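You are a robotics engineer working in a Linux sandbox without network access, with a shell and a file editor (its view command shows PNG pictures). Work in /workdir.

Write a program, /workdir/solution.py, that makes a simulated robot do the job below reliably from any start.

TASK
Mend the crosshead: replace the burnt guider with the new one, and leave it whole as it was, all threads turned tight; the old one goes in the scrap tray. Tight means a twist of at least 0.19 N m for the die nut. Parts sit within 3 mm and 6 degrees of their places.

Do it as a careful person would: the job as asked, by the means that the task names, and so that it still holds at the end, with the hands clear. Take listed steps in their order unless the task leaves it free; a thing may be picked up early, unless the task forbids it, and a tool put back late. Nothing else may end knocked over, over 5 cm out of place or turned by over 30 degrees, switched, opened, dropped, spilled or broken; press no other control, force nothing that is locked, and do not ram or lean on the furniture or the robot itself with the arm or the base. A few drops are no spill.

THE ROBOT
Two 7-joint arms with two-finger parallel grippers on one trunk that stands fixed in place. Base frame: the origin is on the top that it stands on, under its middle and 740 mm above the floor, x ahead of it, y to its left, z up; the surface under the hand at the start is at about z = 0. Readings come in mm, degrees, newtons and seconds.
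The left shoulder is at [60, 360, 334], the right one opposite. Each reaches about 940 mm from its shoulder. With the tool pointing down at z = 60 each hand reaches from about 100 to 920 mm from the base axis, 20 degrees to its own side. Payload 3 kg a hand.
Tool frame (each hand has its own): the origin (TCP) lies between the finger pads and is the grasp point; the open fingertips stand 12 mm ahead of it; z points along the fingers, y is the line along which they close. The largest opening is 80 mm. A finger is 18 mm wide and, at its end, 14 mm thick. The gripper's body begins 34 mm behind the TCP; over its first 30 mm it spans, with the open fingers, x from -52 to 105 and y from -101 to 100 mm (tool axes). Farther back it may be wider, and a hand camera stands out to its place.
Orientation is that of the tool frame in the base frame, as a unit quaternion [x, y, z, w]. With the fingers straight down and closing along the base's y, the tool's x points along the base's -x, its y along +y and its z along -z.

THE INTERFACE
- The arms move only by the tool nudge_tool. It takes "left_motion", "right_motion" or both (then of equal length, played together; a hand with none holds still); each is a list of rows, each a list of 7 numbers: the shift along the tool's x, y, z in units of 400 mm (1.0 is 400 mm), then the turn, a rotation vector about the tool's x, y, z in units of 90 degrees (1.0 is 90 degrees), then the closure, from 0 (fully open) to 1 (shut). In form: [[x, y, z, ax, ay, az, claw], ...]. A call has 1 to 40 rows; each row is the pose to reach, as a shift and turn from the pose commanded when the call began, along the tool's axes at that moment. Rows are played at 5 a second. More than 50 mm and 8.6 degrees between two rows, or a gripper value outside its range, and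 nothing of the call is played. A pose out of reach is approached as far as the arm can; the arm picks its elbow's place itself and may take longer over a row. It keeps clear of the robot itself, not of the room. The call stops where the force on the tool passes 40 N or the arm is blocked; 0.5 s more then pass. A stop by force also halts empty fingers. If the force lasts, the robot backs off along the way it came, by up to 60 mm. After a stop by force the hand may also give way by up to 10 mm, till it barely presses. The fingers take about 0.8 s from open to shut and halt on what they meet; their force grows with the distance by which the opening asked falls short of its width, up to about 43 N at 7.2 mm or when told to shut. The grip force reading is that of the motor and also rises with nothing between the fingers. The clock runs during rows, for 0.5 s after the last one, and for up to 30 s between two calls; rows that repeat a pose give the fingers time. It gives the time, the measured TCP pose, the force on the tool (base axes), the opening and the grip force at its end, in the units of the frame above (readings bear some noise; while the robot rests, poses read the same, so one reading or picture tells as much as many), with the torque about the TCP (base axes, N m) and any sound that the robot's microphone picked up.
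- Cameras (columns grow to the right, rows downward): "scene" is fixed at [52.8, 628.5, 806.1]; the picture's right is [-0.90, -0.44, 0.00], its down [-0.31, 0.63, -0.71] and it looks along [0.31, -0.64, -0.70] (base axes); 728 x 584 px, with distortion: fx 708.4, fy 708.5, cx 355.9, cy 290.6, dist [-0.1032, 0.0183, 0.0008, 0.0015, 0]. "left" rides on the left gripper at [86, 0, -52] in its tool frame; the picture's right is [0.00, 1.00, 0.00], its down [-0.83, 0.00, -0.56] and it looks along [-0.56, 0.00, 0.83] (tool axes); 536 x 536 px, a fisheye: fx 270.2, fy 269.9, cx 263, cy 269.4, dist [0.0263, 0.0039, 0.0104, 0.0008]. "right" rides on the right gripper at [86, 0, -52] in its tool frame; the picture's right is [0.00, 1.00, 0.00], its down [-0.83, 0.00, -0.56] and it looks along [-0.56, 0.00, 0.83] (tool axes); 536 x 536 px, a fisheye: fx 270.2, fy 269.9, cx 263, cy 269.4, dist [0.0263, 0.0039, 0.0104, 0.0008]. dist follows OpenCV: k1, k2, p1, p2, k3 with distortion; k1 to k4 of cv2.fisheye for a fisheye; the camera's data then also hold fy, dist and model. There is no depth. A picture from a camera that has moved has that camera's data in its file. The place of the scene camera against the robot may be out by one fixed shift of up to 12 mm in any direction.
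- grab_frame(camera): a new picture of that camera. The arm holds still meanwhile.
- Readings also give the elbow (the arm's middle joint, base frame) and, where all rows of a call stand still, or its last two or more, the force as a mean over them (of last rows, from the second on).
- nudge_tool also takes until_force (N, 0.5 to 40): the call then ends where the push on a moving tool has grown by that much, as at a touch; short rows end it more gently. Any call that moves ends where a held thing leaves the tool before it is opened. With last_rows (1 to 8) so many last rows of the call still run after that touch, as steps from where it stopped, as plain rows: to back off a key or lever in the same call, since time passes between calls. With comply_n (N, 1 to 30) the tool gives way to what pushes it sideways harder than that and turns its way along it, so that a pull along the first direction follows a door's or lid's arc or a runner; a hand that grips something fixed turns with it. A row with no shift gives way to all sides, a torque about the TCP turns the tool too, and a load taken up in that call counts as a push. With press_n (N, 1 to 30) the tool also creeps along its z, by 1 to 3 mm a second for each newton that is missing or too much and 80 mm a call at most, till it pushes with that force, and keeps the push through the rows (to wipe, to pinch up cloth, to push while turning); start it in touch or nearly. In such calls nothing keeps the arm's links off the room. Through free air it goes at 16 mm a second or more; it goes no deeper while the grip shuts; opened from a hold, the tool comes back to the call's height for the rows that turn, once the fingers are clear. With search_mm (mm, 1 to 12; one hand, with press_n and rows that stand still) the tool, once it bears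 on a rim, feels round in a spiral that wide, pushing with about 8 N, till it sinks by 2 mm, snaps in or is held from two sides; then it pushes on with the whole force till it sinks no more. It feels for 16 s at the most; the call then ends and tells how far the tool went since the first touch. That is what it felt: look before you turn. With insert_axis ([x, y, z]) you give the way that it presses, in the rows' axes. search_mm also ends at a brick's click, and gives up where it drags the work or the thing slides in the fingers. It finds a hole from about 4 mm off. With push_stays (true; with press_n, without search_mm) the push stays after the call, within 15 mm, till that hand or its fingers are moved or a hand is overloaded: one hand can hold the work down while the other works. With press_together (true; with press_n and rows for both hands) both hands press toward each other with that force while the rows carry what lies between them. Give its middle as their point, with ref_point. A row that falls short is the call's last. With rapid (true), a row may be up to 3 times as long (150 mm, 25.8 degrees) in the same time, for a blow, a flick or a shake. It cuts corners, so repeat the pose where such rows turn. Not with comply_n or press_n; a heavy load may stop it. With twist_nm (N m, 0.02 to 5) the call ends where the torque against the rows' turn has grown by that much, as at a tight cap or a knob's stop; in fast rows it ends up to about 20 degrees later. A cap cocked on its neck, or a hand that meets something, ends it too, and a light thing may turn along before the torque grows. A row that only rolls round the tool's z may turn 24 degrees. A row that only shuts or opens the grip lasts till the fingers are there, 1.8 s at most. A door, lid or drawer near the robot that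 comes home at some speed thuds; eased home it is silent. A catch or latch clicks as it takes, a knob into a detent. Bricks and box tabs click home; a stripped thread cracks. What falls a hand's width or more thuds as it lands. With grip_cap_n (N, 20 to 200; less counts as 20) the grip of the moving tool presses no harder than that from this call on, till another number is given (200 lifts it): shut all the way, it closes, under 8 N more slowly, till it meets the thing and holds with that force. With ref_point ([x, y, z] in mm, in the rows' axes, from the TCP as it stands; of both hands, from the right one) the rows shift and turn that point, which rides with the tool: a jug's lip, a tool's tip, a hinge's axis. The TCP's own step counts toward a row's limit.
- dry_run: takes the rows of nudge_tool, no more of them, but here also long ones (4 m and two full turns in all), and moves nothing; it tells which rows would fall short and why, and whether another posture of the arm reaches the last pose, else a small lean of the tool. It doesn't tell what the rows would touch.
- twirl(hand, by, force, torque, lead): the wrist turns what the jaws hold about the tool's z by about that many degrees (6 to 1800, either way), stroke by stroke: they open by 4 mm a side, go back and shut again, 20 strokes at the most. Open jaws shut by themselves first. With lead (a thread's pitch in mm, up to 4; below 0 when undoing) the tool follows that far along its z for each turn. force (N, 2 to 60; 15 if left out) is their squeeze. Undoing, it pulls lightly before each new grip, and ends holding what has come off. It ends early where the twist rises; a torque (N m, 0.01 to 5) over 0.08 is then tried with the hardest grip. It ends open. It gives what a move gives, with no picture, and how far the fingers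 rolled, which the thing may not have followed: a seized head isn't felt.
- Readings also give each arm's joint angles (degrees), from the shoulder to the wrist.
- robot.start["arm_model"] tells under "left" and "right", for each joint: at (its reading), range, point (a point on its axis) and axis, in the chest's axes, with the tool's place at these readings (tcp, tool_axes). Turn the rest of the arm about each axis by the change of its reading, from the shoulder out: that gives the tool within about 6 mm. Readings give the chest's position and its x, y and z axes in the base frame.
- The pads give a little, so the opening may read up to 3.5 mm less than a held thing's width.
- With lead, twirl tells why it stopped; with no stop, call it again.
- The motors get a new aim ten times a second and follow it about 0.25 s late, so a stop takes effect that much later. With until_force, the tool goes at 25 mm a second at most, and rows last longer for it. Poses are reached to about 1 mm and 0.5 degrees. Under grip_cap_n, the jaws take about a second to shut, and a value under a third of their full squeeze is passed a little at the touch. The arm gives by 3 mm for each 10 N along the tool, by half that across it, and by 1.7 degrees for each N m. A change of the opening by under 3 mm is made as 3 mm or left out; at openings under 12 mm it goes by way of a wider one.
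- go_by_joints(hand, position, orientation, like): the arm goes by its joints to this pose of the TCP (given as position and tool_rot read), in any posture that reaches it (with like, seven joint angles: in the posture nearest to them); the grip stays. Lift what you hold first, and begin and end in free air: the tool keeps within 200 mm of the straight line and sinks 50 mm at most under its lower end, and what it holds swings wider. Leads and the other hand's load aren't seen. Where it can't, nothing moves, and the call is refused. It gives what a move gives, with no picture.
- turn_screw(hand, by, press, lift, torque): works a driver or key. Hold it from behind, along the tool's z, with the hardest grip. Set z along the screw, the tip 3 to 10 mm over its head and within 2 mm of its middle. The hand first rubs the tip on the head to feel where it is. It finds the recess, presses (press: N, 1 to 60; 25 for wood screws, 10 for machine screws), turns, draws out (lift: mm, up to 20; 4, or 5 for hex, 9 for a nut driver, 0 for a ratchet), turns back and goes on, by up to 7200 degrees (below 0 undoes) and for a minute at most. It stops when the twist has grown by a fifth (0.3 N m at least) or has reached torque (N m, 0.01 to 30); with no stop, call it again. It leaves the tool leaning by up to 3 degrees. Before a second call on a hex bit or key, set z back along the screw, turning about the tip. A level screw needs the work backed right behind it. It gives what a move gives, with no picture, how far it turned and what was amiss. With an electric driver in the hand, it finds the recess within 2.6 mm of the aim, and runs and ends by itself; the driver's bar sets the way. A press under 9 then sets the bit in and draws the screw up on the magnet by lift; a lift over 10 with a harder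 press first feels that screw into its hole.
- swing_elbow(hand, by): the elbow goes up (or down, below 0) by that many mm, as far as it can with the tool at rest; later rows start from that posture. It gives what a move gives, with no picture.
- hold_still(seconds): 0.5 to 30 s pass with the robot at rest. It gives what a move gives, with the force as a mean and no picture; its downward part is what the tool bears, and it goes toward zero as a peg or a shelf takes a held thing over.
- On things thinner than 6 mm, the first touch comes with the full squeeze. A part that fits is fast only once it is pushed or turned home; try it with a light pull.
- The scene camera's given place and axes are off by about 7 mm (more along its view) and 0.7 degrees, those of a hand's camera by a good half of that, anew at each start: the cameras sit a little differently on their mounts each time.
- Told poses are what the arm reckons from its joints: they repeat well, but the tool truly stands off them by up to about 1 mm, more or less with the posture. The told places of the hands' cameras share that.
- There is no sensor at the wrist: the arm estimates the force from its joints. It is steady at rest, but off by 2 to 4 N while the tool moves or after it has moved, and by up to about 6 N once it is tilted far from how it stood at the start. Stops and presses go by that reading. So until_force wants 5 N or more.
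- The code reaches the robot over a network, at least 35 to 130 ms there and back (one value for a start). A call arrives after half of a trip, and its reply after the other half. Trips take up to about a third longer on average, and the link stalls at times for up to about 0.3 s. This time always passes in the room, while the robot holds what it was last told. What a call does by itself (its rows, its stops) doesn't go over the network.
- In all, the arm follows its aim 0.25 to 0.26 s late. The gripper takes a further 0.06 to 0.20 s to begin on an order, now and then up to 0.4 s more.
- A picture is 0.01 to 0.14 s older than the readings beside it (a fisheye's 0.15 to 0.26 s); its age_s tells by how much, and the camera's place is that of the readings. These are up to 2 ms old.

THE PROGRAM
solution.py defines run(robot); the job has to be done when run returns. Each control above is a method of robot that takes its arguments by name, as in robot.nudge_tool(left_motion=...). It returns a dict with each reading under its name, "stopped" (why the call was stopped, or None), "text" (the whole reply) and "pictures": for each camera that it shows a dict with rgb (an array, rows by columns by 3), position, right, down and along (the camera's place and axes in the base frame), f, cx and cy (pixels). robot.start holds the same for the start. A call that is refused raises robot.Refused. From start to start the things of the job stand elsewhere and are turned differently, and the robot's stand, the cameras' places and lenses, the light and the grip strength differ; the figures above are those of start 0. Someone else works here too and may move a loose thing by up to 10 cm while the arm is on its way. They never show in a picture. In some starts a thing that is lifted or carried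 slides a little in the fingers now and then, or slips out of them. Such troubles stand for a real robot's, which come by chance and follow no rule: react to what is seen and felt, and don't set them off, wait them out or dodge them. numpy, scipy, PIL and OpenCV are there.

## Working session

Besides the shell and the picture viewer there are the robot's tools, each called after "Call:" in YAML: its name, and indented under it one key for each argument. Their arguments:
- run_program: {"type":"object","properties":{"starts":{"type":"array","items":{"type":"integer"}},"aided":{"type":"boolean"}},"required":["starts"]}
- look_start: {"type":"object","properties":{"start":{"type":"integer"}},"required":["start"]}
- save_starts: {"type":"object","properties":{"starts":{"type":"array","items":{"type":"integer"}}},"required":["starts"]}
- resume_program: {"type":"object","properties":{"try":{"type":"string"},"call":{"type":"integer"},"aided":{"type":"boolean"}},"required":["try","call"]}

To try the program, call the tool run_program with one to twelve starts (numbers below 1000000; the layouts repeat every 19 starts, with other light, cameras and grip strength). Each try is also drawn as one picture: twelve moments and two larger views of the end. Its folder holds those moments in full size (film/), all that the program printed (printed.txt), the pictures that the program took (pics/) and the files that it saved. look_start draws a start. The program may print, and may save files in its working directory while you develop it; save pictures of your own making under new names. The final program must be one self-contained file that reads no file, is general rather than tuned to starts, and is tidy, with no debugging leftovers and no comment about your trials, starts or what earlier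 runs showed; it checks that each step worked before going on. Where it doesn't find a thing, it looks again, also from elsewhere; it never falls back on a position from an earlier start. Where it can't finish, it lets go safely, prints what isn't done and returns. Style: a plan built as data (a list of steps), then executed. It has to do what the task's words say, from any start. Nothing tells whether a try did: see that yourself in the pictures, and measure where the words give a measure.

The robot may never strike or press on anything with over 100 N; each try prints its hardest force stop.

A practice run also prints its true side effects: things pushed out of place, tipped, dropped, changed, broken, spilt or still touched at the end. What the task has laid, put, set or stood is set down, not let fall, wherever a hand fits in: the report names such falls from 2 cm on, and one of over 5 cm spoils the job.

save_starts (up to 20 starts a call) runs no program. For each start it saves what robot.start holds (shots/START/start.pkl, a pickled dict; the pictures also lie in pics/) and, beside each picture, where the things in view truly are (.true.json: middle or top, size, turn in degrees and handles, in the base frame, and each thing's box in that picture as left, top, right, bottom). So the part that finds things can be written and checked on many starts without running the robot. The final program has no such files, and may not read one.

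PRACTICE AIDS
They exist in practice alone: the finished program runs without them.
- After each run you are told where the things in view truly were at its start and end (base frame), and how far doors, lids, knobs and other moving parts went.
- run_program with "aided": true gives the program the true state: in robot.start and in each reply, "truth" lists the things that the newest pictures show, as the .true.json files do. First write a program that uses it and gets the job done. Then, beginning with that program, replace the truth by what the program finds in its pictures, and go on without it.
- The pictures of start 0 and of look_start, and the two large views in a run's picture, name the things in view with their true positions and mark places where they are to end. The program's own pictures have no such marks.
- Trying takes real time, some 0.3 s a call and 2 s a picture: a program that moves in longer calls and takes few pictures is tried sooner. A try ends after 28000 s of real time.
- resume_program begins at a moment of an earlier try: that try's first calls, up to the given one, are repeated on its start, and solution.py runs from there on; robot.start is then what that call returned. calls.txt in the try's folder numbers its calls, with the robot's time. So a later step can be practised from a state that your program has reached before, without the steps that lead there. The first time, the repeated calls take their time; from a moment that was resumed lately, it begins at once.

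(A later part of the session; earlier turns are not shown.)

```bash
cd /workdir; cat src/b_vision.py src/d_hand.py
```

```text
# -------------------------------------------------------------------------------------------- pictures

class View:
    """A picture of a hand camera, with the hand's pose, its opening and the correction of the camera's mount.

    A hand's pose has x pointing away from the camera and z up along the gripper, against the fingers.
    """

    def __init__(self, picture, hand, opening, mount):
        self.data, self.hand, self.opening = picture, hand, opening
        self.image = cv2.GaussianBlur(picture['rgb'].astype(np.float32), (0, 0), 0.7)
        red, green, blue = np.log(self.image + 12).transpose(2, 0, 1)
        self.tones = cv2.merge([0.3 * np.sqrt(self.image.mean(2) + 8), 2 * (red - green), 2 * (blue - green)])
        self.size = np.array(self.image.shape[1::-1])
        self.remount(mount)
        self.colours = self.sort_colours()

    def remount(self, mount):
        """Shift (mount[:3]) and turn (mount[3:]) the camera from its told place, along its own axes."""
        told = np.array([self.data['right'], self.data['down'], self.data['along']], float)
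        self.eye = np.array(self.data['position'], float) + mount[:3] @ told
        self.axes = Rotation.from_rotvec(mount[3:], degrees=True).as_matrix() @ told

    def bend(self, angle):
        return angle * np.polyval([*self.data['dist'][3::-1], 1], angle ** 2)

    def project(self, points):
        seen = (points - self.eye) @ self.axes.T
        off = np.hypot(seen[..., 0], seen[..., 1]) + 1e-9
        scale = self.bend(np.arctan2(off, seen[..., 2])) / off
        return seen[..., :2] * scale[..., None] * [self.data['f'], self.data['fy']] + [self.data['cx'], self.data['cy']]

    def on_level(self, pixels, z):
        """Where the pixels' rays meet the level z; very far off for rays that do not point down."""
        flat = (np.asarray(pixels, float) - [self.data['cx'], self.data['cy']]) / [self.data['f'], self.data['fy']]
        bent = np.linalg.norm(flat, axis=-1, keepdims=True) + 1e-9
        table = np.linspace(0, 1.5, 300)
        angle = np.interp(bent, self.bend(table), table)
        rays = np.concatenate([flat / bent * np.sin(angle), np.cos(angle)], -1) @ self.axes
        return self.eye + rays * (self.eye[2] - z) / np.maximum(-rays[..., 2:], 1e-3)

    def blind(self, points):
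        """Which points are out of the picture, or behind the palm or the fingers."""
        pixels = self.project(points)
        out = (pixels < 4).any(-1) | (pixels > self.size - 5).any(-1)
        out |= np.linalg.norm(pixels - self.size / 2, axis=-1) > 0.56 * self.size[0]
        eye, own = self.hand.to_own(self.eye), self.hand.to_own(points)
        for x in (-30, -11, 0, 11):
            beyond = own[..., 0] > x
            share = (x - eye[0]) / np.where(beyond, own[..., 0] - eye[0], 1)
            side, height = (eye[i] + share * (own[..., i] - eye[i]) for i in (1, 2))
            out |= beyond & (height > 35)
            if x > -30:
                inner = self.opening / 2 - 1.5
                out |= beyond & (height > -14) & (abs(side) > inner) & (abs(side) < inner + 23 + 0.35 * height)
        return out

    def sort_colours(self):
        """Masks of the colours that matter, all judged against the green mat of this picture."""
        logs = np.log(self.image + 8)
        red, green, blue = logs.transpose(2, 0, 1)
        greenish = (green > red + 0.2) & (green > blue + 0.03) & (green < blue + 0.55) & (green > 3.3)
        greenish[int(0.8 * self.size[1]):] = False
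        logs = logs - np.median(logs[greenish] if greenish.sum() > 500 else logs.reshape(-1, 3), axis=0)
        light, redder, bluer = logs.mean(2), logs[..., 0] - logs[..., 1], logs[..., 2] - logs[..., 1]
        foreign = np.hypot(np.hypot(redder / 0.24, bluer / 0.2), np.maximum(abs(light + 0.1) - 0.5, 0) / 0.25)
        return {'mat': foreign < 1,
                'blue': (bluer > 0.35) & (bluer - redder > 0.45),
                'red': (redder > 1.05) & (bluer > -0.1),
                'white': (light > 0.55) & (redder > 0.25) & (redder < 0.95) & (bluer > -0.1) & (bluer < 0.5),
                'brass': bluer < -0.28}

    def read(self, layer, points):
        """A mask's values where the points appear."""
        pixels = np.clip(np.round(self.project(points)).astype(int), 0, self.size - 1)
        return layer[pixels[..., 1], pixels[..., 0]]

    def edge_maps(self, count):
        """For so many directions, how clearly an edge across that direction lies within two pixels, from 0 to 1."""
        across, down = (cv2.Sobel(self.tones, cv2.CV_32F, *order, scale=0.19) for order in ((1, 0), (0, 1)))
        slopes = cv2.merge([np.linalg.norm(across * np.cos(angle) + down * np.sin(angle), axis=2).astype(np.float32)
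                            for angle in np.arange(count) * np.pi / count])
        clear = np.minimum(slopes / 0.25, 1) ** 2 * (slopes / (slopes.max(2, keepdims=True) + 1e-6)) ** 4
        return cv2.dilate(clear, np.ones((3, 3), np.uint8))

    def edges_near(self, points, tangents, reach):
        """For each model edge point: the normal in the picture, the edge found along it, and its contrast."""
        pixels = self.project(points)
        along = self.project(points + 0.1 * tangents) - pixels
        along /= np.linalg.norm(along, axis=1)[:, None] + 1e-12
        normals = along[:, ::-1] * [-1, 1]
        offsets = np.arange(-reach - 1, reach + 1.01, 0.25)
        profile = 0
        for aside in (-1.2, 0, 1.2):
            at = (pixels + aside * along)[:, None] + offsets[:, None] * normals[:, None]
            profile = profile + cv2.remap(self.tones, at.astype(np.float32), None, cv2.INTER_CUBIC) / 3
        slope = np.linalg.norm(profile[:, 6:] - profile[:, :-6], axis=2)
        contrast = slope[:, 1:-1]
        offsets = offsets[4:-4]
        peak = (slope[:, 1:-1] >= slope[:, :-2]) & (slope[:, 1:-1] >= slope[:, 2:])
        best = np.argmax(peak * np.sqrt(contrast) * np.exp(-0.5 * (offsets / reach) ** 2), axis=1)
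        rows = np.arange(len(best))
        return normals, pixels + offsets[best, None] * normals, (contrast * peak)[rows, best]


@dataclass
class Fit:
    """The outcome of fitting a shape: the numbers found, the pose that they give, and how well it matches."""
    values: np.ndarray
    pose: Pose
    match: float


def fit_shape(views, shape, place, spread, hidden=None, reaches=(6, 4, 2.5, 1.5), start=None, mount=None):
    """Move a shape till its edges lie on those of the pictures.

    place(values) gives the shape's pose, spread tells how far from zero each value is expected, and
    hidden(view, points) which points other things cover. With a mount, the last six values correct it.
    """
    spread = np.array(spread, float)
    values = np.zeros(len(spread)) if start is None else np.array(start, float)

    def pose_for(values):
        for view in views if mount is not None else ():
            view.remount(mount + values[-6:])
        return place(values)

    def misses(values):
        pose = pose_for(values)
        return np.concatenate([((view.project(pose.to_base(points)) - pixels) * normals).sum(1)
                               for view, points, normals, pixels, _ in found])

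    for reach in reaches:
        pose, found = pose_for(values), []
        for view in views:
            points, tangents = shape.edges(pose.to_own(view.eye))
            placed = pose.to_base(points)
            shown = ~(view.blind(placed) | (hidden(view, placed) if hidden else False))
            if shown.any():
                found.append((view, points[shown], *view.edges_near(placed[shown], tangents[shown] @ pose.axes.T, reach)))
        if sum(len(entry[1]) for entry in found) < 12:
            return Fit(values, pose, 0.0)
        trust = np.minimum(np.concatenate([entry[4] for entry in found]) / 0.25, 1)
        miss = misses(values)
        slopes = np.stack([(misses(values + 0.01 * unit) - miss) / 0.01 for unit in np.eye(len(values))], 1)
        step = np.zeros(len(values))
        for _ in range(6):
            weight = trust ** 2 / (1 + ((miss + slopes @ step) / (0.3 * reach)) ** 2)
            weighted = slopes.T * weight
            step = -np.linalg.solve(weighted @ slopes + np.diag(spread ** -2), weighted @ miss + values / spread ** 2)
        values = values + step
    match = np.mean(trust * np.exp(-0.5 * (misses(values) / 0.8) ** 2))
    return Fit(values, pose_for(values), float(match))


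def find_patch(views, colour, level, size, around=(350, 0), extent=(400, 520), hole=0, edge_only=False):
    """The level rectangle that best shows this colour within and none of it around: its pose and a score up to 1.

    With edge_only it is the strip along the near side (-x) of something larger, with mat before and beside it.
    """
    cell = 3.0
    xs, ys = (centre + np.arange(-half, half + cell, cell) for centre, half in zip(around, extent))
    points = grid(xs, ys, [level]).reshape(len(xs), len(ys), 3)
    inside, outside, count = (np.zeros(points.shape[:2], np.float32) for _ in range(3))
    for view in views:
        seen = ~view.blind(points)
        count += seen
        inside += seen * view.read(view.colours[colour], points)
        outside += seen * (view.read(view.colours['mat'], points) if edge_only else
                           ~view.read(view.colours[colour], points))
    inside, outside = inside / np.maximum(count, 1), outside / np.maximum(count, 1)
    radius = int((np.hypot(*size) / 2 + 30) / cell)
    near = grid(*[np.arange(-radius, radius + 1) * cell] * 2, [0]).reshape(2 * radius + 1, -1, 3)
    best = (-1, None)
    for yaw in np.arange(-90, 90, 2 if edge_only else 4):
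        own = near @ turn('z', yaw)
        beyond = np.maximum(abs(own[..., 0]) - size[0] / 2, abs(own[..., 1]) - size[1] / 2)
        within = (beyond < 0) & (np.hypot(own[..., 0], own[..., 1]) >= hole)
        rim = (beyond > 0) & (beyond < 15)
        if edge_only:
            rim = (beyond > 0) & (beyond < 25) & (own[..., 0] < size[0] / 2)
        score = 1
        for layer, zone in ((inside, within), (outside, rim)):
            score = score * cv2.filter2D(layer, -1, zone.astype(np.float32) / zone.sum(), borderType=cv2.BORDER_CONSTANT)
        if score.max() > best[0]:
            i, j = np.unravel_index(score.argmax(), score.shape)
            best = (float(score.max()), Pose(np.array([xs[i], ys[j], 0.0]), float(yaw)))
    return best[1], best[0]


# ------------------------------------------------------------------------------------------------ hand

FLIP = np.diag([-1.0, 1.0, -1.0])
WIDE_OPEN = 80.0
SAG = 20                # how far a load may slide down in the fingers unnoticed
HUB = (300.0, -80.0)    # a point in front of the robot where the right hand can turn freely
EASY_JOINTS = [50, -35, 0, 139, 0, 76, -45]
HOUSING = np.vstack([*(grid((-half, 0, half), np.linspace(-102, 102, 15), [z])
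                       for z, half in ((34, 20), (60, 25), (85, 29), (110, 32))),
                     grid((30, 52), (-19, 0, 19), (43, 62, 80)),
                     grid((-113, -95, -76), (-22, 0, 22), (44, 62, 80)), grid([-53], (-10, 10), [75]),
                     grid((-20, 20), [-95], (130, 155)), *(circle(60, z, 12)[0] for z in (110, 155, 200, 250))])
WRIST = np.vstack([circle(radius, z, 8)[0] for radius, z in ((30, -50), (58, 0), (30, 50))])


def fingers(opening):
    """Points on the fingers, in the hand's frame."""
    points = grid((-9, 0, 9), (0, 0.5, 1), (-12, -4, 4, 12, 20, 34))
    points[:, 1] = opening / 2 + points[:, 1] * np.interp(points[:, 2], (0, 20), (15, 27))
    return np.vstack([points, points * [1, -1, 1]])


def between(start, end, step, turn_step=8.0):
    """Evenly spaced poses after start, up to end."""
    yaw, pitch = end.yaw - start.yaw, end.pitch - start.pitch
    count = int(max(np.linalg.norm(end.at - start.at) / step, np.hypot(yaw, pitch) / turn_step)) + 1
    return [Pose(start.at + share * (end.at - start.at), start.yaw + share * yaw, start.pitch + share * pitch)
            for share in np.arange(1, count + 1) / count]


def at_height(pose, z):
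    return pose.shifted(UP * (z - pose.at[2]))


class Hand:
    """One arm with its gripper and its camera."""

    def __init__(self, robot, side):
        self.robot, self.side, self.reading = robot, side, robot.start
        self.shoulder = np.array([60.0, 360.0 if side == 'left' else -360.0])
        self.opening = WIDE_OPEN
        self.mount = np.zeros(6)
        self.part = self.held = None        # what the fingers hold, and its pose in the hand's frame
        self.gripped = 0.0                  # how wide it was when they closed on it
        self.cracked = False

    def sensed(self, name):
        return np.array(self.reading[f'{self.side}_{name}'])

    def bearing(self, at):
        return np.degrees(np.arctan2(*(at[:2] - self.shoulder)[::-1]))

    def easy_yaw(self, at):
        """The heading that leaves the wrist in the middle of its range there."""
        return self.bearing(at) + 45

    @property
    def tool_axes(self):
        return Rotation.from_quat(self.sensed('tool_rot')).as_matrix()

    @property
    def pose(self):
        """The measured pose; its yaw counts on beyond a half turn, as the wrist does."""
        at, axes = self.sensed('position'), self.tool_axes @ FLIP
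        yaw, pitch = np.degrees(np.arctan2([-axes[0, 1], -axes[2, 0]], [axes[1, 1], axes[2, 2]]))
        wrist = self.bearing(at) - self.sensed('joint angles')[6]
        return Pose(at, wrist + (yaw - wrist + 180) % 360 - 180, pitch)

    def housing(self, pose):
        """Points on the gripper's body and on the wrist, which juts out toward the elbow, for this pose."""
        toward_elbow = pose.to_own([*self.shoulder, 640.0]) * [1, 1, 0]
        return pose.to_base(np.vstack([HOUSING, WRIST + UP * 200 + 88 * toward_elbow / np.linalg.norm(toward_elbow)]))

    def cargo(self, pose):
        """Points on what the hand holds, for this pose."""
        return pose.carrying(self.held).to_base(self.part.shape.hull) if self.part else np.zeros((0, 3))

    def body(self, pose):
        """Points on the whole hand and on what it holds, for this pose."""
        opening = max(self.opening, self.sensed('grip_width'))
        return np.vstack([self.housing(pose), pose.to_base(fingers(opening)), self.cargo(pose)])

    def holding(self, place, yaw):
        """The hand's pose, with this heading, that gives the held part this middle and this pitch."""
        pose = Pose(np.zeros(3), yaw, place.pitch - self.held.pitch)
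        return pose.shifted(place.at - pose.to_base(self.part.middle(self.held)))

    def load(self):
        """The room that the held part takes."""
        return [Solid.of(self.part, self.pose.carrying(self.held))] if self.part else []

    def row(self, shift=(0, 0, 0), twist=(0, 0, 0)):
        return [float(value) for value in (*np.divide(shift, 400), *np.divide(twist, 90), 1 - self.opening / WIDE_OPEN)]

    def rows(self, poses):
        at, axes = self.sensed('position'), self.tool_axes
        rows, last = [], np.zeros(3)
        for pose in poses:
            twist = Rotation.from_matrix(axes.T @ pose.axes @ FLIP).as_rotvec(degrees=True)
            if np.linalg.norm(twist - last) > 180:
                twist *= 1 - 360 / np.linalg.norm(twist)
            rows.append(self.row((pose.at - at) @ axes, twist))
            last = twist
        return rows

    def order(self, control, **arguments):
        """Have the robot move, and tell why it stopped, if it did."""
        try:
            self.reading = control(**arguments)
        except self.robot.Refused as refusal:
            raise Trouble(f'a move was refused: {refusal}') from refusal
        self.cracked |= 'crack' in self.reading['text']
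        stopped = self.reading['stopped']
        if self.part and ('left the tool' in (stopped or '') or self.sensed('grip_width') < self.gripped - 6):
            raise Dropped(f'the {self.part.name} has slipped from the fingers')
        return stopped

    def play(self, rows, **options):
        return self.order(self.robot.nudge_tool, **{f'{self.side}_motion': rows}, **options)

    def move(self, *waypoints, step=40, **options):
        """Go along straight lines. With until_force, tell whether a touch ended the move."""
        poses = []
        for start, end in zip([self.pose, *waypoints], waypoints):
            if end is waypoints[-1] or len(between(start, end, 1, 1)) > 1:
                poses += between(start, end, step) + [end]
        for first in range(0, len(poses), 40):
            stopped = self.play(self.rows(poses[first:first + 40]), **options)
            if stopped and 'until_force' in options:
                return True
            if stopped:
                raise Trouble(f'the arm was stopped: {stopped}')
            if 'out of reach' in self.reading['text'] and np.linalg.norm(self.pose.at - poses[first:first + 40][-1].at) > 3:
                raise Unreachable('the arm falls short of its aim')
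        return False

    def align(self, pose):
        """Go to a pose nearby and make sure that the arm has reached it."""
        for _ in range(3):
            self.move(pose, step=20)
            if np.linalg.norm(self.pose.at - pose.at) < 1.2:
                return
        if np.linalg.norm(self.pose.at - pose.at) > 2.5:
            raise Unreachable('the arm falls short of its aim')

    def feel_down(self, pose):
        """Go down to just below a pose, ever more slowly, and stop at a touch; tell how far above the pose that is."""
        for height, step in ((SAG + 4, 25), (3, 3), (-3, 1)):
            aim = pose.shifted(UP * height)
            if self.pose.at[2] > aim.at[2] + 1 and self.move(aim, step=step, until_force=7):
                break
        return self.pose.at[2] - pose.at[2]

    def roll(self, by, rise=0.0, turn_step=22, **options):
        """Turn about the tool's own axis, anticlockwise as seen from above, and rise along it."""
        count = int(np.ceil(abs(by) / turn_step))
        return self.play([self.row(-UP * rise * share, -UP * by * share) for share in np.arange(1, count + 1) / count],
                         **options)

    @property
    def contorted(self):
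        return abs(self.sensed('joint angles')[2]) > 55

    def unwind(self):
        """Rise high over everything and bring the arm back into an easy posture."""
        self.play(self.rows(between(self.pose, at_height(self.pose, 420), 40)))
        goal = Pose(np.array([*HUB, 420.0]), self.easy_yaw(np.array(HUB)))
        self.order(self.robot.go_by_joints, hand=self.side, position=list(goal.at), like=EASY_JOINTS,
                   orientation=list(Rotation.from_matrix(goal.axes @ FLIP).as_quat()))

    def open_to(self, opening, **options):
        if opening:
            self.part = self.held = None
        self.opening = min(opening, WIDE_OPEN)
        self.play([self.row()], **options)
        for _ in range(3):
            before = self.sensed('grip_width')
            if abs(before - self.opening) < 2 or (not opening and self.sensed('finger_force') > 12):
                break
            self.play([self.row()])

    def shut_on(self, width, **options):
        self.open_to(0, **options)
        self.gripped = self.sensed('grip_width')
        if abs(self.gripped - width + 0.5) > 3.5:
            raise Trouble('the fingers have not closed on the part')

    def can_reach(self, *waypoints):
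        poses = []
        for start, end in zip([self.pose, *waypoints], waypoints):
            poses += between(start, end, 1000, 60)
        try:
            return 'fall short' not in self.robot.dry_run(**{f'{self.side}_motion': self.rows(poses)})['text']
        except self.robot.Refused:
            return False

    def look(self):
        picture = self.robot.grab_frame(camera=self.side)['pictures'][self.side]
        return View(picture, self.pose, float(self.sensed('grip_width')), self.mount)
```

```bash
cd /workdir; sed -n 1,340p src/e_job.py
```

```text
# ------------------------------------------------------------------------------------------------- job

PARKED = Pose(np.array([300.0, 560.0, 400.0]))
LOOKOUTS = [Pose(np.array([x, y, 330.0]), yaw, 15.0) for x, y, yaw in
            ((340, -120, 0), (340, 170, 0), (230, 60, 90), (300, 330, 30), (480, -200, 60), (330, -330, 0))]
HEADINGS = range(-120, 285, 15)
STEEPEST = 70           # the most that the hand leans
SAFE_LEVEL = 80         # nothing loose on the bench is as tall as this
SURE = 0.48             # the least score for a thing to count as found
STROKE, THREAD_PITCH, THREAD_TURNS = 220, 2.0, 4
TWIST_AIM, TWIST_LEAST = 0.4, 0.28      # N m; well over the 0.19 asked for, as the reading is rough


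@dataclass
class Grasp:
    """Where the hand goes for a part, how far it opens, and how it then holds the part."""
    hand: Pose
    opening: float
    held: Pose


def held_pose(hand, pose):
    """How a hand holds a part once it has closed on it: across the part's axis, or by its ends."""
    at, (x, y, z) = hand.to_own(pose.at), pose.axis @ hand.axes
    if abs(y) > 0.75:
        return Pose(at, np.copysign(90, y), 90)
    return Pose(at * [1, 0, 1], 0, np.degrees(np.arctan2(x - 1e-6, z)))


def cheapest(rated):
    """Of pairs (cost, option), the options that are possible, in the order of their cost."""
    return [option for cost, option in sorted(rated, key=lambda entry: entry[0]) if cost < np.inf]


def above_floor(hand, floor):
    """The hand's pose, raised if the fingertips would touch the floor."""
    return hand.shifted(UP * max(0, floor + 1.5 - hand.to_base(fingers(0))[:, 2].min()))


class Job:
    """The steps of the plan and what they share."""

    def __init__(self, robot):
        self.hand, self.other = Hand(robot, 'right'), Hand(robot, 'left')
        self.bench = Bench()
        self.overview, self.used_spots, self.failed_grips = [], [], []

    # ---- getting about

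    def routes(self, goal):
        """Ways to a pose: up, across and down, turning on the way, before or after it, or going round by the hub."""
        start = self.hand.pose
        for level in range(95, 290, 10):
            up, down = (at_height(pose, max(pose.at[2], level)) for pose in (start, goal))
            hub = Pose(np.array([*HUB, max(up.at[2], down.at[2])]), (up.yaw + down.yaw) / 2)
            for toll, via in ((0, []), (60, [replace(down, at=up.at)]), (60, [replace(up, at=down.at)]), (120, [hub])):
                yield level + toll, [up, *via, down]

    def leeway(self, route):
        """How much more room than it should have the hand has along a route; its load may sag."""
        hand = self.hand
        poses = route[:1] + [pose for start, end in zip(route, route[1:]) for pose in between(start, end, 25, 15)]
        swept = np.vstack([hand.body(pose) for pose in poses])
        spare = swept[:, 2].min() - SAFE_LEVEL
        if hand.part:
            swept = np.vstack([swept, *(hand.cargo(pose) - UP * SAG for pose in poses)])
        return min(spare, clearance(self.bench.solids(), swept) - 10)

    def travel(self, goal):
        """Go to a pose, passing over everything; where there is no roomy way, by the least tight one."""
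        hand, tight, refusals = self.hand, [], 0
        step = 25 if hand.part else 40
        if hand.contorted and not hand.part:
            hand.unwind()
        for cost, route in sorted(self.routes(goal), key=lambda entry: entry[0]):
            leeway = self.leeway(route)
            if -9 < leeway < 0:
                tight.append((cost - 30 * leeway, route))
            elif leeway >= 0 and refusals < 24:
                if hand.can_reach(*route, goal):
                    return hand.move(*route, goal, step=step)
                refusals += 1
        for route in cheapest(tight)[:12]:
            if hand.can_reach(*route, goal):
                return hand.move(*route, goal, step=step)
        raise Unreachable('the hand finds no way there')

    def hover(self, pose, level=SAFE_LEVEL + 1):
        """The pose raised till the hand and its load are all above the level."""
        return pose.shifted(UP * max(0, level - self.hand.body(pose)[:, 2].min()))

    def look_from(self, pose):
        self.travel(pose)
        return self.hand.look()

    def look_at_head(self):
        head = self.bench.head
        easy = self.hand.easy_yaw(head.at)
        yaw = np.clip(self.hand.pose.yaw, easy - 120, easy + 120)
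        return self.look_from(Pose(head.at + UP * (self.bench.stack_top() + 30), yaw))

    def effort(self, pose, opening, solids):
        """How awkward a pose of the hand is; infinite where there is no room for it."""
        strain = abs(pose.yaw - self.hand.easy_yaw(pose.at))
        if strain > 150 or abs(pose.pitch) > STEEPEST:
            return np.inf
        finger_room = clearance(solids, pose.to_base(fingers(opening))) - 0.5
        housing_room = clearance(solids, self.hand.housing(pose)) - 1.5
        if min(finger_room, housing_room) < 0:
            return np.inf
        return (abs(pose.pitch) + 0.15 * strain + 0.05 * abs(pose.yaw - self.hand.pose.yaw)
                + 3 * max(15 - min(finger_room, housing_room), 0) + 1.5 * max(22 - housing_room, 0))

    def placing(self, place):
        """The easiest pose within reach that gives the held part this middle and this pitch, if there is one."""
        hand = self.hand
        solids, floor = self.bench.solids(), self.bench.ground(place.at)
        poses = [above_floor(hand.holding(place, yaw), floor) for yaw in HEADINGS]
        rated = [(self.effort(pose, hand.gripped + 14, solids), pose) for pose in poses]
        return next((pose for pose in cheapest(rated) if hand.can_reach(pose.shifted(UP * 70), pose)), None)

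    # ---- finding things

    def survey(self):
        """Park the other arm and find the crosshead and the leaflet from above."""
        self.other.move(PARKED)
        self.overview = []
        for lookout in LOOKOUTS:
            self.hand.move(lookout)
            self.overview.append(self.hand.look())
            if len(self.overview) > 1:
                self.bench.head, score = find_patch(self.overview[-2:], 'blue', PLATE.top, 2 * PLATE.half, hole=48)
                if score > 0.35:
                    return self.find_leaflet()
        raise GiveUp('the crosshead is nowhere to be seen')

    def find_leaflet(self):
        edge, score = find_patch(self.overview, 'white', 0, (12, LEAFLET_WIDTH), edge_only=True)
        self.bench.leaflet = edge.moved(-6, 0) if score > 0.3 else None

    def calibrate(self):
        """Measure the crosshead and the camera's mount from three sides, then all that stands around."""
        hand, bench = self.hand, self.bench
        views = [self.look_from(Pose(bench.head.at + UP * 205, hand.easy_yaw(bench.head.at) + STROKE / 2))]
        for _ in range(2):
            hand.roll(-STROKE / 2)
            hand.play([hand.row()])
            views.append(hand.look())
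        views += self.overview
        fit, mount = fit_head(views, bench.head, hand.mount)
        bench.head = fit.pose
        if fit.match < 0.55:
            raise Trouble('the crosshead does not match its pictures')
        hand.mount = mount
        for view in views:
            view.remount(mount)

        def bare_beyond_plate(head):
            points = head.to_base(grid((68, 74, 80), (-8, 0, 8), [45]))
            return sum(view.read(view.colours['mat'] | view.colours['blue'], points).sum() for view in views)

        bench.head = min(bench.head, replace(bench.head, yaw=bench.head.yaw + 180), key=bare_beyond_plate)
        self.find_leaflet()
        self.find_containers(self.overview)
        self.note(NEW, views)

    def find_containers(self, views):
        hidden = behind(self.bench.fixture() + self.bench.parts() + self.hand.load())
        for name, slab, colour in (('tray', TRAY, 'red'), ('holder', HOLDER, 'white')):
            pose, score = find_slab(views, slab, colour, hidden, getattr(self.bench, name))
            if score > 0.55:
                setattr(self.bench, name, pose)

    def note(self, part, views):
        """Enter a part as loose if the pictures show it so."""
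        pose, score = Finder(part, self.bench, views).anywhere()
        if score > SURE:
            self.bench.loose[part] = pose
        return score > SURE

    def confirm(self, part, view):
        """Whether the picture shows a loose part as it is entered. If it doesn't show it at all, it counts as missing."""
        bench = self.bench
        expected = bench.loose.pop(part)
        pose, score = Finder(part, bench, [view]).near(expected)
        in_place = np.linalg.norm(pose.at - expected.at) < 8
        if score > SURE + (-0.06 if in_place else 0.1):
            bench.loose[part] = pose
        else:
            bench.missing[part] = expected.at
        return in_place and part in bench.loose

    def search(self, part, near):
        """Look for a loose part, first about a point and then all over the bench."""
        offset = near[:2] - self.hand.shoulder
        reach = np.linalg.norm(offset)
        over = np.array([*self.hand.shoulder + offset * np.clip(reach, 330, 700) / reach, 220])
        easy, views = self.hand.easy_yaw(over), []
        for pose in [Pose(over, easy + by) for by in (-130, -45, 45, 130)] + LOOKOUTS:
            try:
                views.append(self.look_from(pose))
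            except Unreachable:
                continue
            if len(views) % 2 == 0:
                self.find_containers(views[-4:])
            if len(views) > 3 and self.note(part, views[-4:]):
                return
        raise GiveUp(f'the {part.name} is nowhere to be seen')

    def retrieve(self, part):
        """Find a missing part, on its seat or loose."""
        bench = self.bench
        near = bench.missing[part]
        over_head = np.linalg.norm((near - bench.head.at)[:2]) < 100
        if over_head and self.height_on_head(part, self.look_at_head()) is not None:
            bench.fitted.append(part)
        else:
            self.search(part, near)
        del bench.missing[part]

    def sight_head(self, view):
        """Where this picture shows the crosshead; that takes out what the arm is off by in this posture."""
        bench = self.bench
        hidden = behind(bench.fixture()[:2] + bench.parts() + self.hand.load())
        fit = fit_shape([view], BARE_HEAD, lambda values: bench.head.shifted([*values, 0]), (1, 1), hidden, (4, 3, 2, 1.5))
        return fit.pose if fit.match > 0.4 else bench.head

    def sight_load(self, view):
        """Measure how the part sits in the fingers. If it seems to have slid, a look from higher up decides."""
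        hand = self.hand
        fit, slid = (fit_load(view, hand.part, hand.held, firm) for firm in (True, False))
        if fit.match < 0.4 or (abs(slid.values[2]) > 3 and slid.match > fit.match + 0.08):
            hand.move(view.hand.shifted(UP * 50), step=25)
            second = fit_load(hand.look(), hand.part, hand.held, False)
            apart, fit = min(((np.linalg.norm(one.values[:3] - second.values[:3]), one) for one in (fit, slid)),
                             key=lambda entry: entry[0])
            if apart > 4 or max(fit.match, second.match) < 0.4:
                raise Dropped(f'the {hand.part.name} does not sit in the fingers as it should')
        hand.held = fit.pose

    def height_on_head(self, part, view):
        """How far above its place the picture shows a part on the crosshead; None if it isn't there."""
        bench = self.bench
        seat = at_height(self.sight_head(view), bench.seat(part).at[2])
        hidden = behind(bench.fixture()[2:4] + bench.parts(without=[part]), -1)
        fits = [fit_shape([view], part.shape, seat.shifted, (0.5, 0.5, 8), hidden, (4, 3, 2, 1.5), start=UP * rise)
                for rise in (0, 4, 8)]
        best = max(fits, key=lambda fit: fit.match)
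        return best.values[2] if best.match > 0.45 and best.values[2] > -4 else None

    # ---- picking up

    def working_grips(self, part, pose):
        """Poses of the hand, with a toll for each, that leave the part's foot free to be fitted."""
        if pose.pitch == 90:
            attitudes = [(pose.yaw % 180 + half_turns + skew, pitch, 3 * abs(skew)) for half_turns, skew, pitch in
                         grid(range(-360, 361, 180), (0, -6, 6), (25, 30, 35, 45, -25, -35, -45))]
        else:
            attitudes = grid(HEADINGS, (0, 15, 25, 35, -15, -25), [0])
        for yaw, pitch, toll in attitudes:
            hand = Pose(pose.at, yaw, pitch)
            tips = pose.to_own(hand.to_base(grid((-9, 9), [0], [-12])))[:, 2].min()
            if abs(held_pose(hand, pose).pitch) < STEEPEST:
                yield hand.shifted(pose.axis * (part.tips_at - tips)), toll

    def makeshift_grips(self, part, pose):
        """Poses of the hand, with a toll for each, that will do to take the part to a better place or to tip it over.

        A lying part that is gripped askew turns into line as the fingers close.
        """
        lies = pose.pitch == 90
        middle = part.middle(pose) + UP * (0 if lies else max(part.shape.height / 2 - 22, 0))
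        for yaw, pitch in grid(pose.yaw % 15 + np.array(HEADINGS), (0, 15, 30, 45, -15, -25)):
            skew = abs((yaw - pose.yaw + 45) % 90 - 45) if lies else 0
            for aside, back in ((0, 0), (0, 7), (-5, 0), (5, 0), (-11, 0), (11, 0)):
                if abs(aside) < part.shape.height / 3:
                    yield Pose(middle, yaw, pitch).moved(aside, 0, back), 5 * (abs(aside) + back + skew)

    def grasps(self, part, pose, grips):
        """The grips that leave room for the hand, each with its cost."""
        middle, hull = part.middle(pose), pose.to_base(part.shape.hull)
        solids = [solid for solid in self.bench.solids(without=[part]) if solid.distance(middle) < 350]
        for hand, toll in grips(part, pose):
            hand = above_floor(hand, self.bench.ground(middle))
            own, held = hand.to_own(hull), held_pose(hand, pose)
            span = 2 * abs(own[:, 1]).max()
            for spare, cost in ((7, 40), (14, 15), (28, 0)) if span < WIDE_OPEN - 6 and own[:, 2].max() < 33 else ():
                opening = min(span + spare, WIDE_OPEN)
                effort = self.effort(hand, opening, solids)
                if effort == np.inf:
                    break
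                yield cost + toll + effort + 1.6 * abs(held.pitch) + abs(held.yaw), Grasp(hand, opening, held)

    def choose_grasp(self, part, pose):
        """The easiest grasp within reach, if there is one, but none like those that have just failed."""
        poses, shunned = part.both_ways(pose) if part.reversible else [pose], list(self.failed_grips)
        for grips in (self.working_grips, self.makeshift_grips):
            for grasp in cheapest(entry for one in poses for entry in self.grasps(part, one, grips)):
                if not any(len(between(grasp.hand, other, 12, 9)) == 1 for other in shunned):
                    if self.hand.can_reach(grasp.hand.shifted(UP * 70), grasp.hand):
                        return grasp
                    shunned.append(grasp.hand)
        return None

    def make_room(self, part):
        """Move another loose part if that lets the hand get at this one; gives the grasp."""
        bench = self.bench
        for other in [other for other in bench.loose if other is not part]:
            pose = bench.loose.pop(other)
            helps = self.choose_grasp(part, bench.loose[part])
            bench.loose[other] = pose
            if helps and not self.in_tray(other) and self.choose_grasp(other, pose):
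                self.take(other)
                self.park()
                return self.choose_grasp(part, bench.loose[part])
        return None

    def come_over_loose(self, part):
        """Hover over a loose part and confirm its place from there; gives the grasp."""
        bench = self.bench
        if part not in bench.loose:
            self.search(part, bench.head.at)
        expected = bench.loose[part]
        grasp = self.choose_grasp(part, expected) or self.make_room(part)
        if not grasp:
            bench.missing[part] = bench.loose.pop(part).at
            raise Trouble(f'the {part.name} cannot be gripped where it seems to be')
        self.failed_grips.append(grasp.hand)
        self.hand.opening = grasp.opening
        if not self.confirm(part, self.look_from(self.hover(replace(grasp.hand, pitch=max(grasp.hand.pitch, -15))))):
            raise Trouble(f'the {part.name} is not where it was')
        seen = bench.loose[part]
        return replace(grasp, hand=Pose(seen.to_base(expected.to_own(grasp.hand.at)),
                                        grasp.hand.yaw + seen.yaw - expected.yaw, grasp.hand.pitch))

    def come_over_fitted(self, part):
        """Hover over a part on the crosshead and measure its place from there; gives the grasp."""
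        bench = self.bench
```

```bash
cd /workdir; sed -n 340,680p src/e_job.py
```

```text
        bench = self.bench
        grasp = self.choose_grasp(part, bench.seat(part))
        if not grasp:
            raise GiveUp(f'there is no room to grip the {part.name}')
        self.failed_grips.append(grasp.hand)
        self.hand.opening = grasp.opening
        view = self.look_from(self.hover(grasp.hand, bench.stack_top() + 20))
        rise = self.height_on_head(part, view) or 0
        return replace(grasp, hand=grasp.hand.shifted(self.sight_head(view).at - bench.head.at + UP * rise * (rise > 2)))

    def lower_onto(self, part, pose):
        """Go straight down to a pose with the fingers open round a part."""
        self.hand.align(at_height(pose, max(self.hand.pose.at[2], self.hover(pose).at[2])))
        if self.hand.move(pose, until_force=8):
            raise Trouble(f'the hand met something on its way down to the {part.name}')

    def grip_nut(self, yaw, **options):
        """Take hold of the nut on the crosshead from straight above."""
        pose = Pose(self.bench.seat(NUT).to_base(UP * (NUT.tips_at + 12)), yaw)
        self.hand.opening = NUT.width + 20
        view = self.look_from(pose.shifted(UP * 60))
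        self.lower_onto(NUT, pose.shifted(self.sight_head(view).at - self.bench.head.at))
        self.hand.shut_on(NUT.width, **options)

    def regrip_nut(self, by):
        self.hand.open_to(NUT.width + 10)
        self.hand.roll(by)
        self.hand.shut_on(NUT.width)

    def unscrew(self):
        """Turn the nut back till a light pull lifts it; gives how it is then held."""
        hand, bench = self.hand, self.bench
        self.grip_nut(hand.easy_yaw(bench.head.at) - STROKE / 2, grip_cap_n=200)
        start, turned = hand.pose.yaw, 0
        for _ in range(16):
            hand.roll(STROKE, THREAD_PITCH * STROKE / 360, turn_step=15)
            turned += hand.pose.yaw - start
            if not bench.nut_tight or turned > 360 * THREAD_TURNS:
                rest = hand.pose
                if not hand.move(rest.shifted(UP * 9), until_force=12):
                    bench.nut_tight = False
                    return Pose(UP * (NUT.seat - rest.at[2]))
                hand.move(rest)
            self.regrip_nut(start - hand.pose.yaw)
        raise GiveUp('the die nut does not come off its thread')

    def take(self, part):
        """Grip a part, on the crosshead or loose, and lift it clear."""
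        hand, bench = self.hand, self.bench
        if hand.part is part:
            return
        if hand.part:
            self.park()
        fitted = part in bench.fitted
        if fitted and part is NUT:
            held = self.unscrew()
        else:
            grasp = self.come_over_fitted(part) if fitted else self.come_over_loose(part)
            self.lower_onto(part, grasp.hand)
            hand.shut_on(part.shape.height if grasp.held.yaw else part.width, grip_cap_n=200)
            held = grasp.held
        hand.part, hand.held, self.failed_grips = part, held, []
        if fitted:
            bench.fitted.remove(part)
            hand.move(self.hover(hand.pose, bench.stack_top() + 10), step=15)
        else:
            del bench.loose[part]
            hand.move(self.hover(hand.pose), step=25)

    # ---- putting down

    def let_go(self, level):
        """Open the fingers and rise till they are above the level."""
        self.hand.open_to(self.hand.sensed('grip_width') + 14)
        self.hand.move(self.hover(self.hand.pose, level), step=25)

    def landings(self, spots):
        """Ways to put the held part on one of the spots, as its place and the hand's pose.

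        It is stood upright if that can be done, else laid on its side, else leant so far that it comes to lie.
        """
        shape, held = self.hand.part.shape, self.hand.held
        for pitch in [held.pitch] if held.yaw else np.copysign((0, 90, 105, 120), held.pitch):
            height = shape.height / 2 * abs(np.cos(np.radians(pitch))) + shape.radius * abs(np.sin(np.radians(pitch)))
            for spot in spots:
                place = Pose(spot + UP * height, 0, pitch)
                if pose := self.placing(place):
                    yield place, pose

    def put_down(self, place, yaw):
        """Lower the held part from above a place till it rests there, and let go of it."""
        hand, part, floor = self.hand, self.hand.part, self.bench.ground(place.at)
        pose = above_floor(hand.holding(place, yaw), floor)
        hand.move(at_height(pose, hand.pose.at[2]), step=25)
        if hand.feel_down(pose) > 6:
            raise Trouble(f'the {part.name} met something on its way down')
        load = hand.pose.carrying(hand.held)
        middle = np.append(part.middle(load)[:2], floor + (part.shape.radius if place.pitch else part.shape.height / 2))
        self.bench.loose[part] = part.posed(middle, load.yaw + 180 * (place.pitch < 0), 90 if place.pitch else 0)
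        self.let_go(SAFE_LEVEL + 1)

    def free_spots(self):
        """Places on the bare mat where the held part is in nobody's way, the handiest first."""
        bench, radius = self.bench, self.hand.part.shape.radius
        spots = grid(np.arange(130, 600, 15), np.arange(-400, 380, 15), [0])

        def distance(at):
            return np.linalg.norm(spots[:, :2] - at[:2], axis=1)

        room = np.min([solid.distance(spots + UP * 3) for solid in bench.solids()], axis=0) - radius
        reach = distance(self.hand.shoulder)
        busy = [pose.to_base(UP * along) for pose in (bench.head, bench.tray, bench.loose.get(NEW)) if pose
                for along in (0, 110)]
        shortfalls = [*(140 - distance(at) for at in busy), *(90 - distance(at) for at in self.used_spots),
                      2 * (55 - room), abs(reach - 510) - 170, 300 - distance(self.other.shoulder), -320 - spots[:, 1]]
        cost = distance(bench.head.at) + 4 * np.maximum(shortfalls, 0).sum(0)
        cost[(room < 15) | (abs(reach - 560) > 265)] = np.inf
        chosen = []
        while cost.min() < np.inf and len(chosen) < 15:
            chosen.append(spots[cost.argmin()])
            cost[distance(chosen[-1]) < 45] = np.inf
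        return chosen

    def is_bare(self, view, at):
        """Whether the picture shows nothing but mat around this point."""
        points = np.vstack([circle(radius, 0, radius, at)[0] for radius in (10, 20, 30, 40)])
        points = points[~view.blind(points) & ~behind(self.bench.solids() + self.hand.load(), 5)(view, points)]
        return len(points) < 10 or view.read(view.colours['mat'], points).mean() > 0.9

    def park(self):
        """Put the held part on a free place of the bench."""
        for place, pose in self.landings(self.free_spots()):
            view = self.look_from(self.hover(pose))
            if not place.pitch:
                self.sight_load(view)
            if self.is_bare(view, place.at):
                self.used_spots.append(place.at)
                return self.put_down(place, pose.yaw)
            self.find_containers([view])
        raise GiveUp(f'there is no place for the {self.hand.part.name}')

    # ---- steps

    def set_aside(self, part):
        """Take a part off the crosshead and stand it on the bench."""
        if part not in self.bench.loose:
            self.take(part)
            self.park()

    def sight_tray(self, view):
        """Whether the picture shows the tray about where it is entered."""
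        bench, expected = self.bench, self.bench.tray
        tray, score = find_slab([view], TRAY, 'red', behind(self.hand.load()), expected, around=expected.at, extent=(200, 200))
        bench.tray = tray if score > 0.5 else None
        return score > 0.5 and np.linalg.norm(tray.at - expected.at) < 12

    def in_tray(self, part):
        bench = self.bench
        return part in bench.loose and bench.ground(part.middle(bench.loose[part])) == TRAY_FLOOR

    def scrap(self, part):
        """Put a part in the scrap tray."""
        hand, bench = self.hand, self.bench
        if self.in_tray(part):
            return
        if not bench.tray:
            self.find_containers([self.look_from(lookout) for lookout in LOOKOUTS[:4]])
        if not bench.tray:
            raise Trouble('the scrap tray is nowhere to be seen')
        self.take(part)
        expected = bench.tray
        place, pose = next(self.landings(expected.to_base(grid((0, -20, 20), (0, -15, 15), [TRAY_FLOOR]))), (None, None))
        if not place:
            self.park()
            raise Trouble(f'the {part.name} cannot be brought into the scrap tray as it is held')
        view = self.look_from(self.hover(pose, SAFE_LEVEL + 30))
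        if not place.pitch:
            self.sight_load(view)
        if not self.sight_tray(view):
            raise Trouble('the scrap tray is not where it was')
        self.put_down(place.shifted(bench.tray.at - expected.at), pose.yaw)
        view = hand.look()
        self.find_containers([view])
        if not (self.confirm(part, view) and self.in_tray(part)):
            raise Trouble(f'the {part.name} is not seen in the scrap tray')

    def insert(self, part):
        """Lower the held part onto its seat, feeling for the way in if it meets a rim, and let go of it."""
        hand, bench = self.hand, self.bench
        place = Pose(part.middle(bench.seat(part)))
        pose = None if hand.held.yaw else self.placing(place)
        if not pose:
            self.park()
            raise Trouble(f'the {part.name} cannot be brought to its seat as it is held')
        above = bench.stack_top() + SAG - part.seat
        view = self.look_from(pose.shifted(UP * above))
        self.sight_load(view)
        pose = hand.holding(place.shifted(self.sight_head(view).at - bench.head.at), pose.yaw)
        hand.align(pose.shifted(UP * (above - SAG + 8)))
        if hand.feel_down(pose) > 2:
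            hand.play([hand.row()] * 2, press_n=10, search_mm=3, insert_axis=list(-UP @ hand.tool_axes))
        if hand.pose.at[2] > pose.at[2] + 6:
            hand.move(at_height(hand.pose, pose.at[2] + above), step=15)
            self.park()
            raise Trouble(f'the {part.name} does not go down on its seat')
        bench.fitted.append(part)
        self.let_go(bench.stack_top() + 15)

    def check_seat(self, part):
        """Make sure that a part sits in its place; one that stands proud is taken up again."""
        bench = self.bench
        rise = self.height_on_head(part, self.look_at_head())
        if rise is None:
            bench.fitted.remove(part)
            bench.missing[part] = bench.head.at
        elif rise > 2.2:
            bench.nut_tight = False
            self.take(part)
        else:
            return
        raise Trouble(f'the {part.name} does not sit in its place')

    def fit(self, part):
        """Put a part in its place on the crosshead."""
        if part not in self.bench.fitted:
            self.take(part)
            self.insert(part)
        self.check_seat(part)

    def twist_home(self, idle):
        """Turn the gripped nut on in small steps; tell whether it then bears a firm twist beyond the idle reading."""
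        twists = []
        while len(twists) < 3 or (len(twists) < 9 and np.mean(twists[-3:]) < TWIST_AIM):
            self.hand.roll(-1.5, turn_step=0.75)
            twists.append(self.hand.sensed('moment')[2] - idle)
        return np.mean(twists[-3:]) > TWIST_LEAST

    def tighten(self):
        """Run the nut down its thread and turn it tight."""
        hand, bench = self.hand, self.bench
        if NUT not in bench.fitted:
            self.fit(NUT)
        start, idle = hand.easy_yaw(bench.head.at) + STROKE / 2, []
        self.grip_nut(start, grip_cap_n=28)
        for stroke in range(1, 14):
            near_end = stroke * STROKE > 360 * THREAD_TURNS - 60
            idle.append(hand.sensed('moment')[2])
            if not hand.roll(-STROKE, -THREAD_PITCH * STROKE / 360, 8 if near_end else 15, twist_nm=0.33):
                idle.append(hand.sensed('moment')[2])
            elif self.twist_home(np.median(idle)):
                bench.nut_tight = True
                self.let_go(bench.stack_top() + 15)
                if hand.cracked:
                    raise GiveUp('the thread of the die nut has cracked')
                return self.check_seat(NUT)
            self.regrip_nut(start - hand.pose.yaw)
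        raise GiveUp('the die nut does not get tight')

    def withdraw(self):
        """Lift the hand well clear."""
        self.hand.move(at_height(self.hand.pose, 330))

    # ---- mishaps

    def unload(self):
        """After a slip the part counts as missing; whatever the fingers still hold of it is set down by feel."""
        hand, bench = self.hand, self.bench
        bench.missing[hand.part], hand.gripped = hand.pose.at, 0
        hand.play([hand.row()] * 4)
        if hand.sensed('grip_width') > 8:
            bench.missing[hand.part] = spot = self.free_spots()[0]
            pose = Pose(spot + UP * 14, hand.easy_yaw(spot))
            self.travel(pose.shifted(UP * 130))
            hand.move(pose, step=4, until_force=6)
        self.let_go(SAFE_LEVEL + 1)

    def recover(self, trouble):
        """Get clear after a mishap, and find whatever is missing."""
        hand, bench = self.hand, self.bench
        if isinstance(trouble, Dropped):
            self.unload()
        elif not hand.part:
            self.let_go(SAFE_LEVEL + 1)
        if isinstance(trouble, Unreachable):
            hand.unwind()
        while bench.missing:
            self.retrieve(next(iter(bench.missing)))

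    def abandon(self):
        """Put down what the hand holds and get clear."""
        for step in (self.park if self.hand.part else lambda: self.let_go(SAFE_LEVEL + 1), self.withdraw):
            try:
                step()
            except (Trouble, GiveUp) as reason:
                print(f'While stopping: {reason}.')


PLAN = [
    ('find the crosshead', Job.survey),
    ('measure the crosshead', Job.calibrate),
    ('unscrew the die nut and set it aside', Job.set_aside, NUT),
    ('take off the pressure ring', Job.set_aside, RING),
    ('take off the die', Job.set_aside, DIE),
    ('take off the die carrier', Job.set_aside, CARRIER),
    ('put the burnt guider in the scrap tray', Job.scrap, BURNT),
    ('fit the new guider', Job.fit, NEW),
    ('fit the die carrier', Job.fit, CARRIER),
    ('fit the die', Job.fit, DIE),
    ('fit the pressure ring', Job.fit, RING),
    ('put on the die nut', Job.fit, NUT),
    ('tighten the die nut', Job.tighten),
    ('withdraw', Job.withdraw),
]


def carry_out(job, step, arguments):
    trouble = None
    for _ in range(12):
        try:
            if trouble:
                job.recover(trouble)
            return step(job, *arguments)
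        except Trouble as caught:
            print(f'Trying again: {caught}.')
            trouble = caught
    raise GiveUp(str(trouble))


def run(robot):
    job = Job(robot)
    for number, (_, step, *arguments) in enumerate(PLAN):
        try:
            carry_out(job, step, arguments)
        except GiveUp as reason:
            job.abandon()
            print(f'Stopped: {reason}. Not done: {"; ".join(entry[0] for entry in PLAN[number:])}.')
            return
    print('The crosshead is mended.')
```

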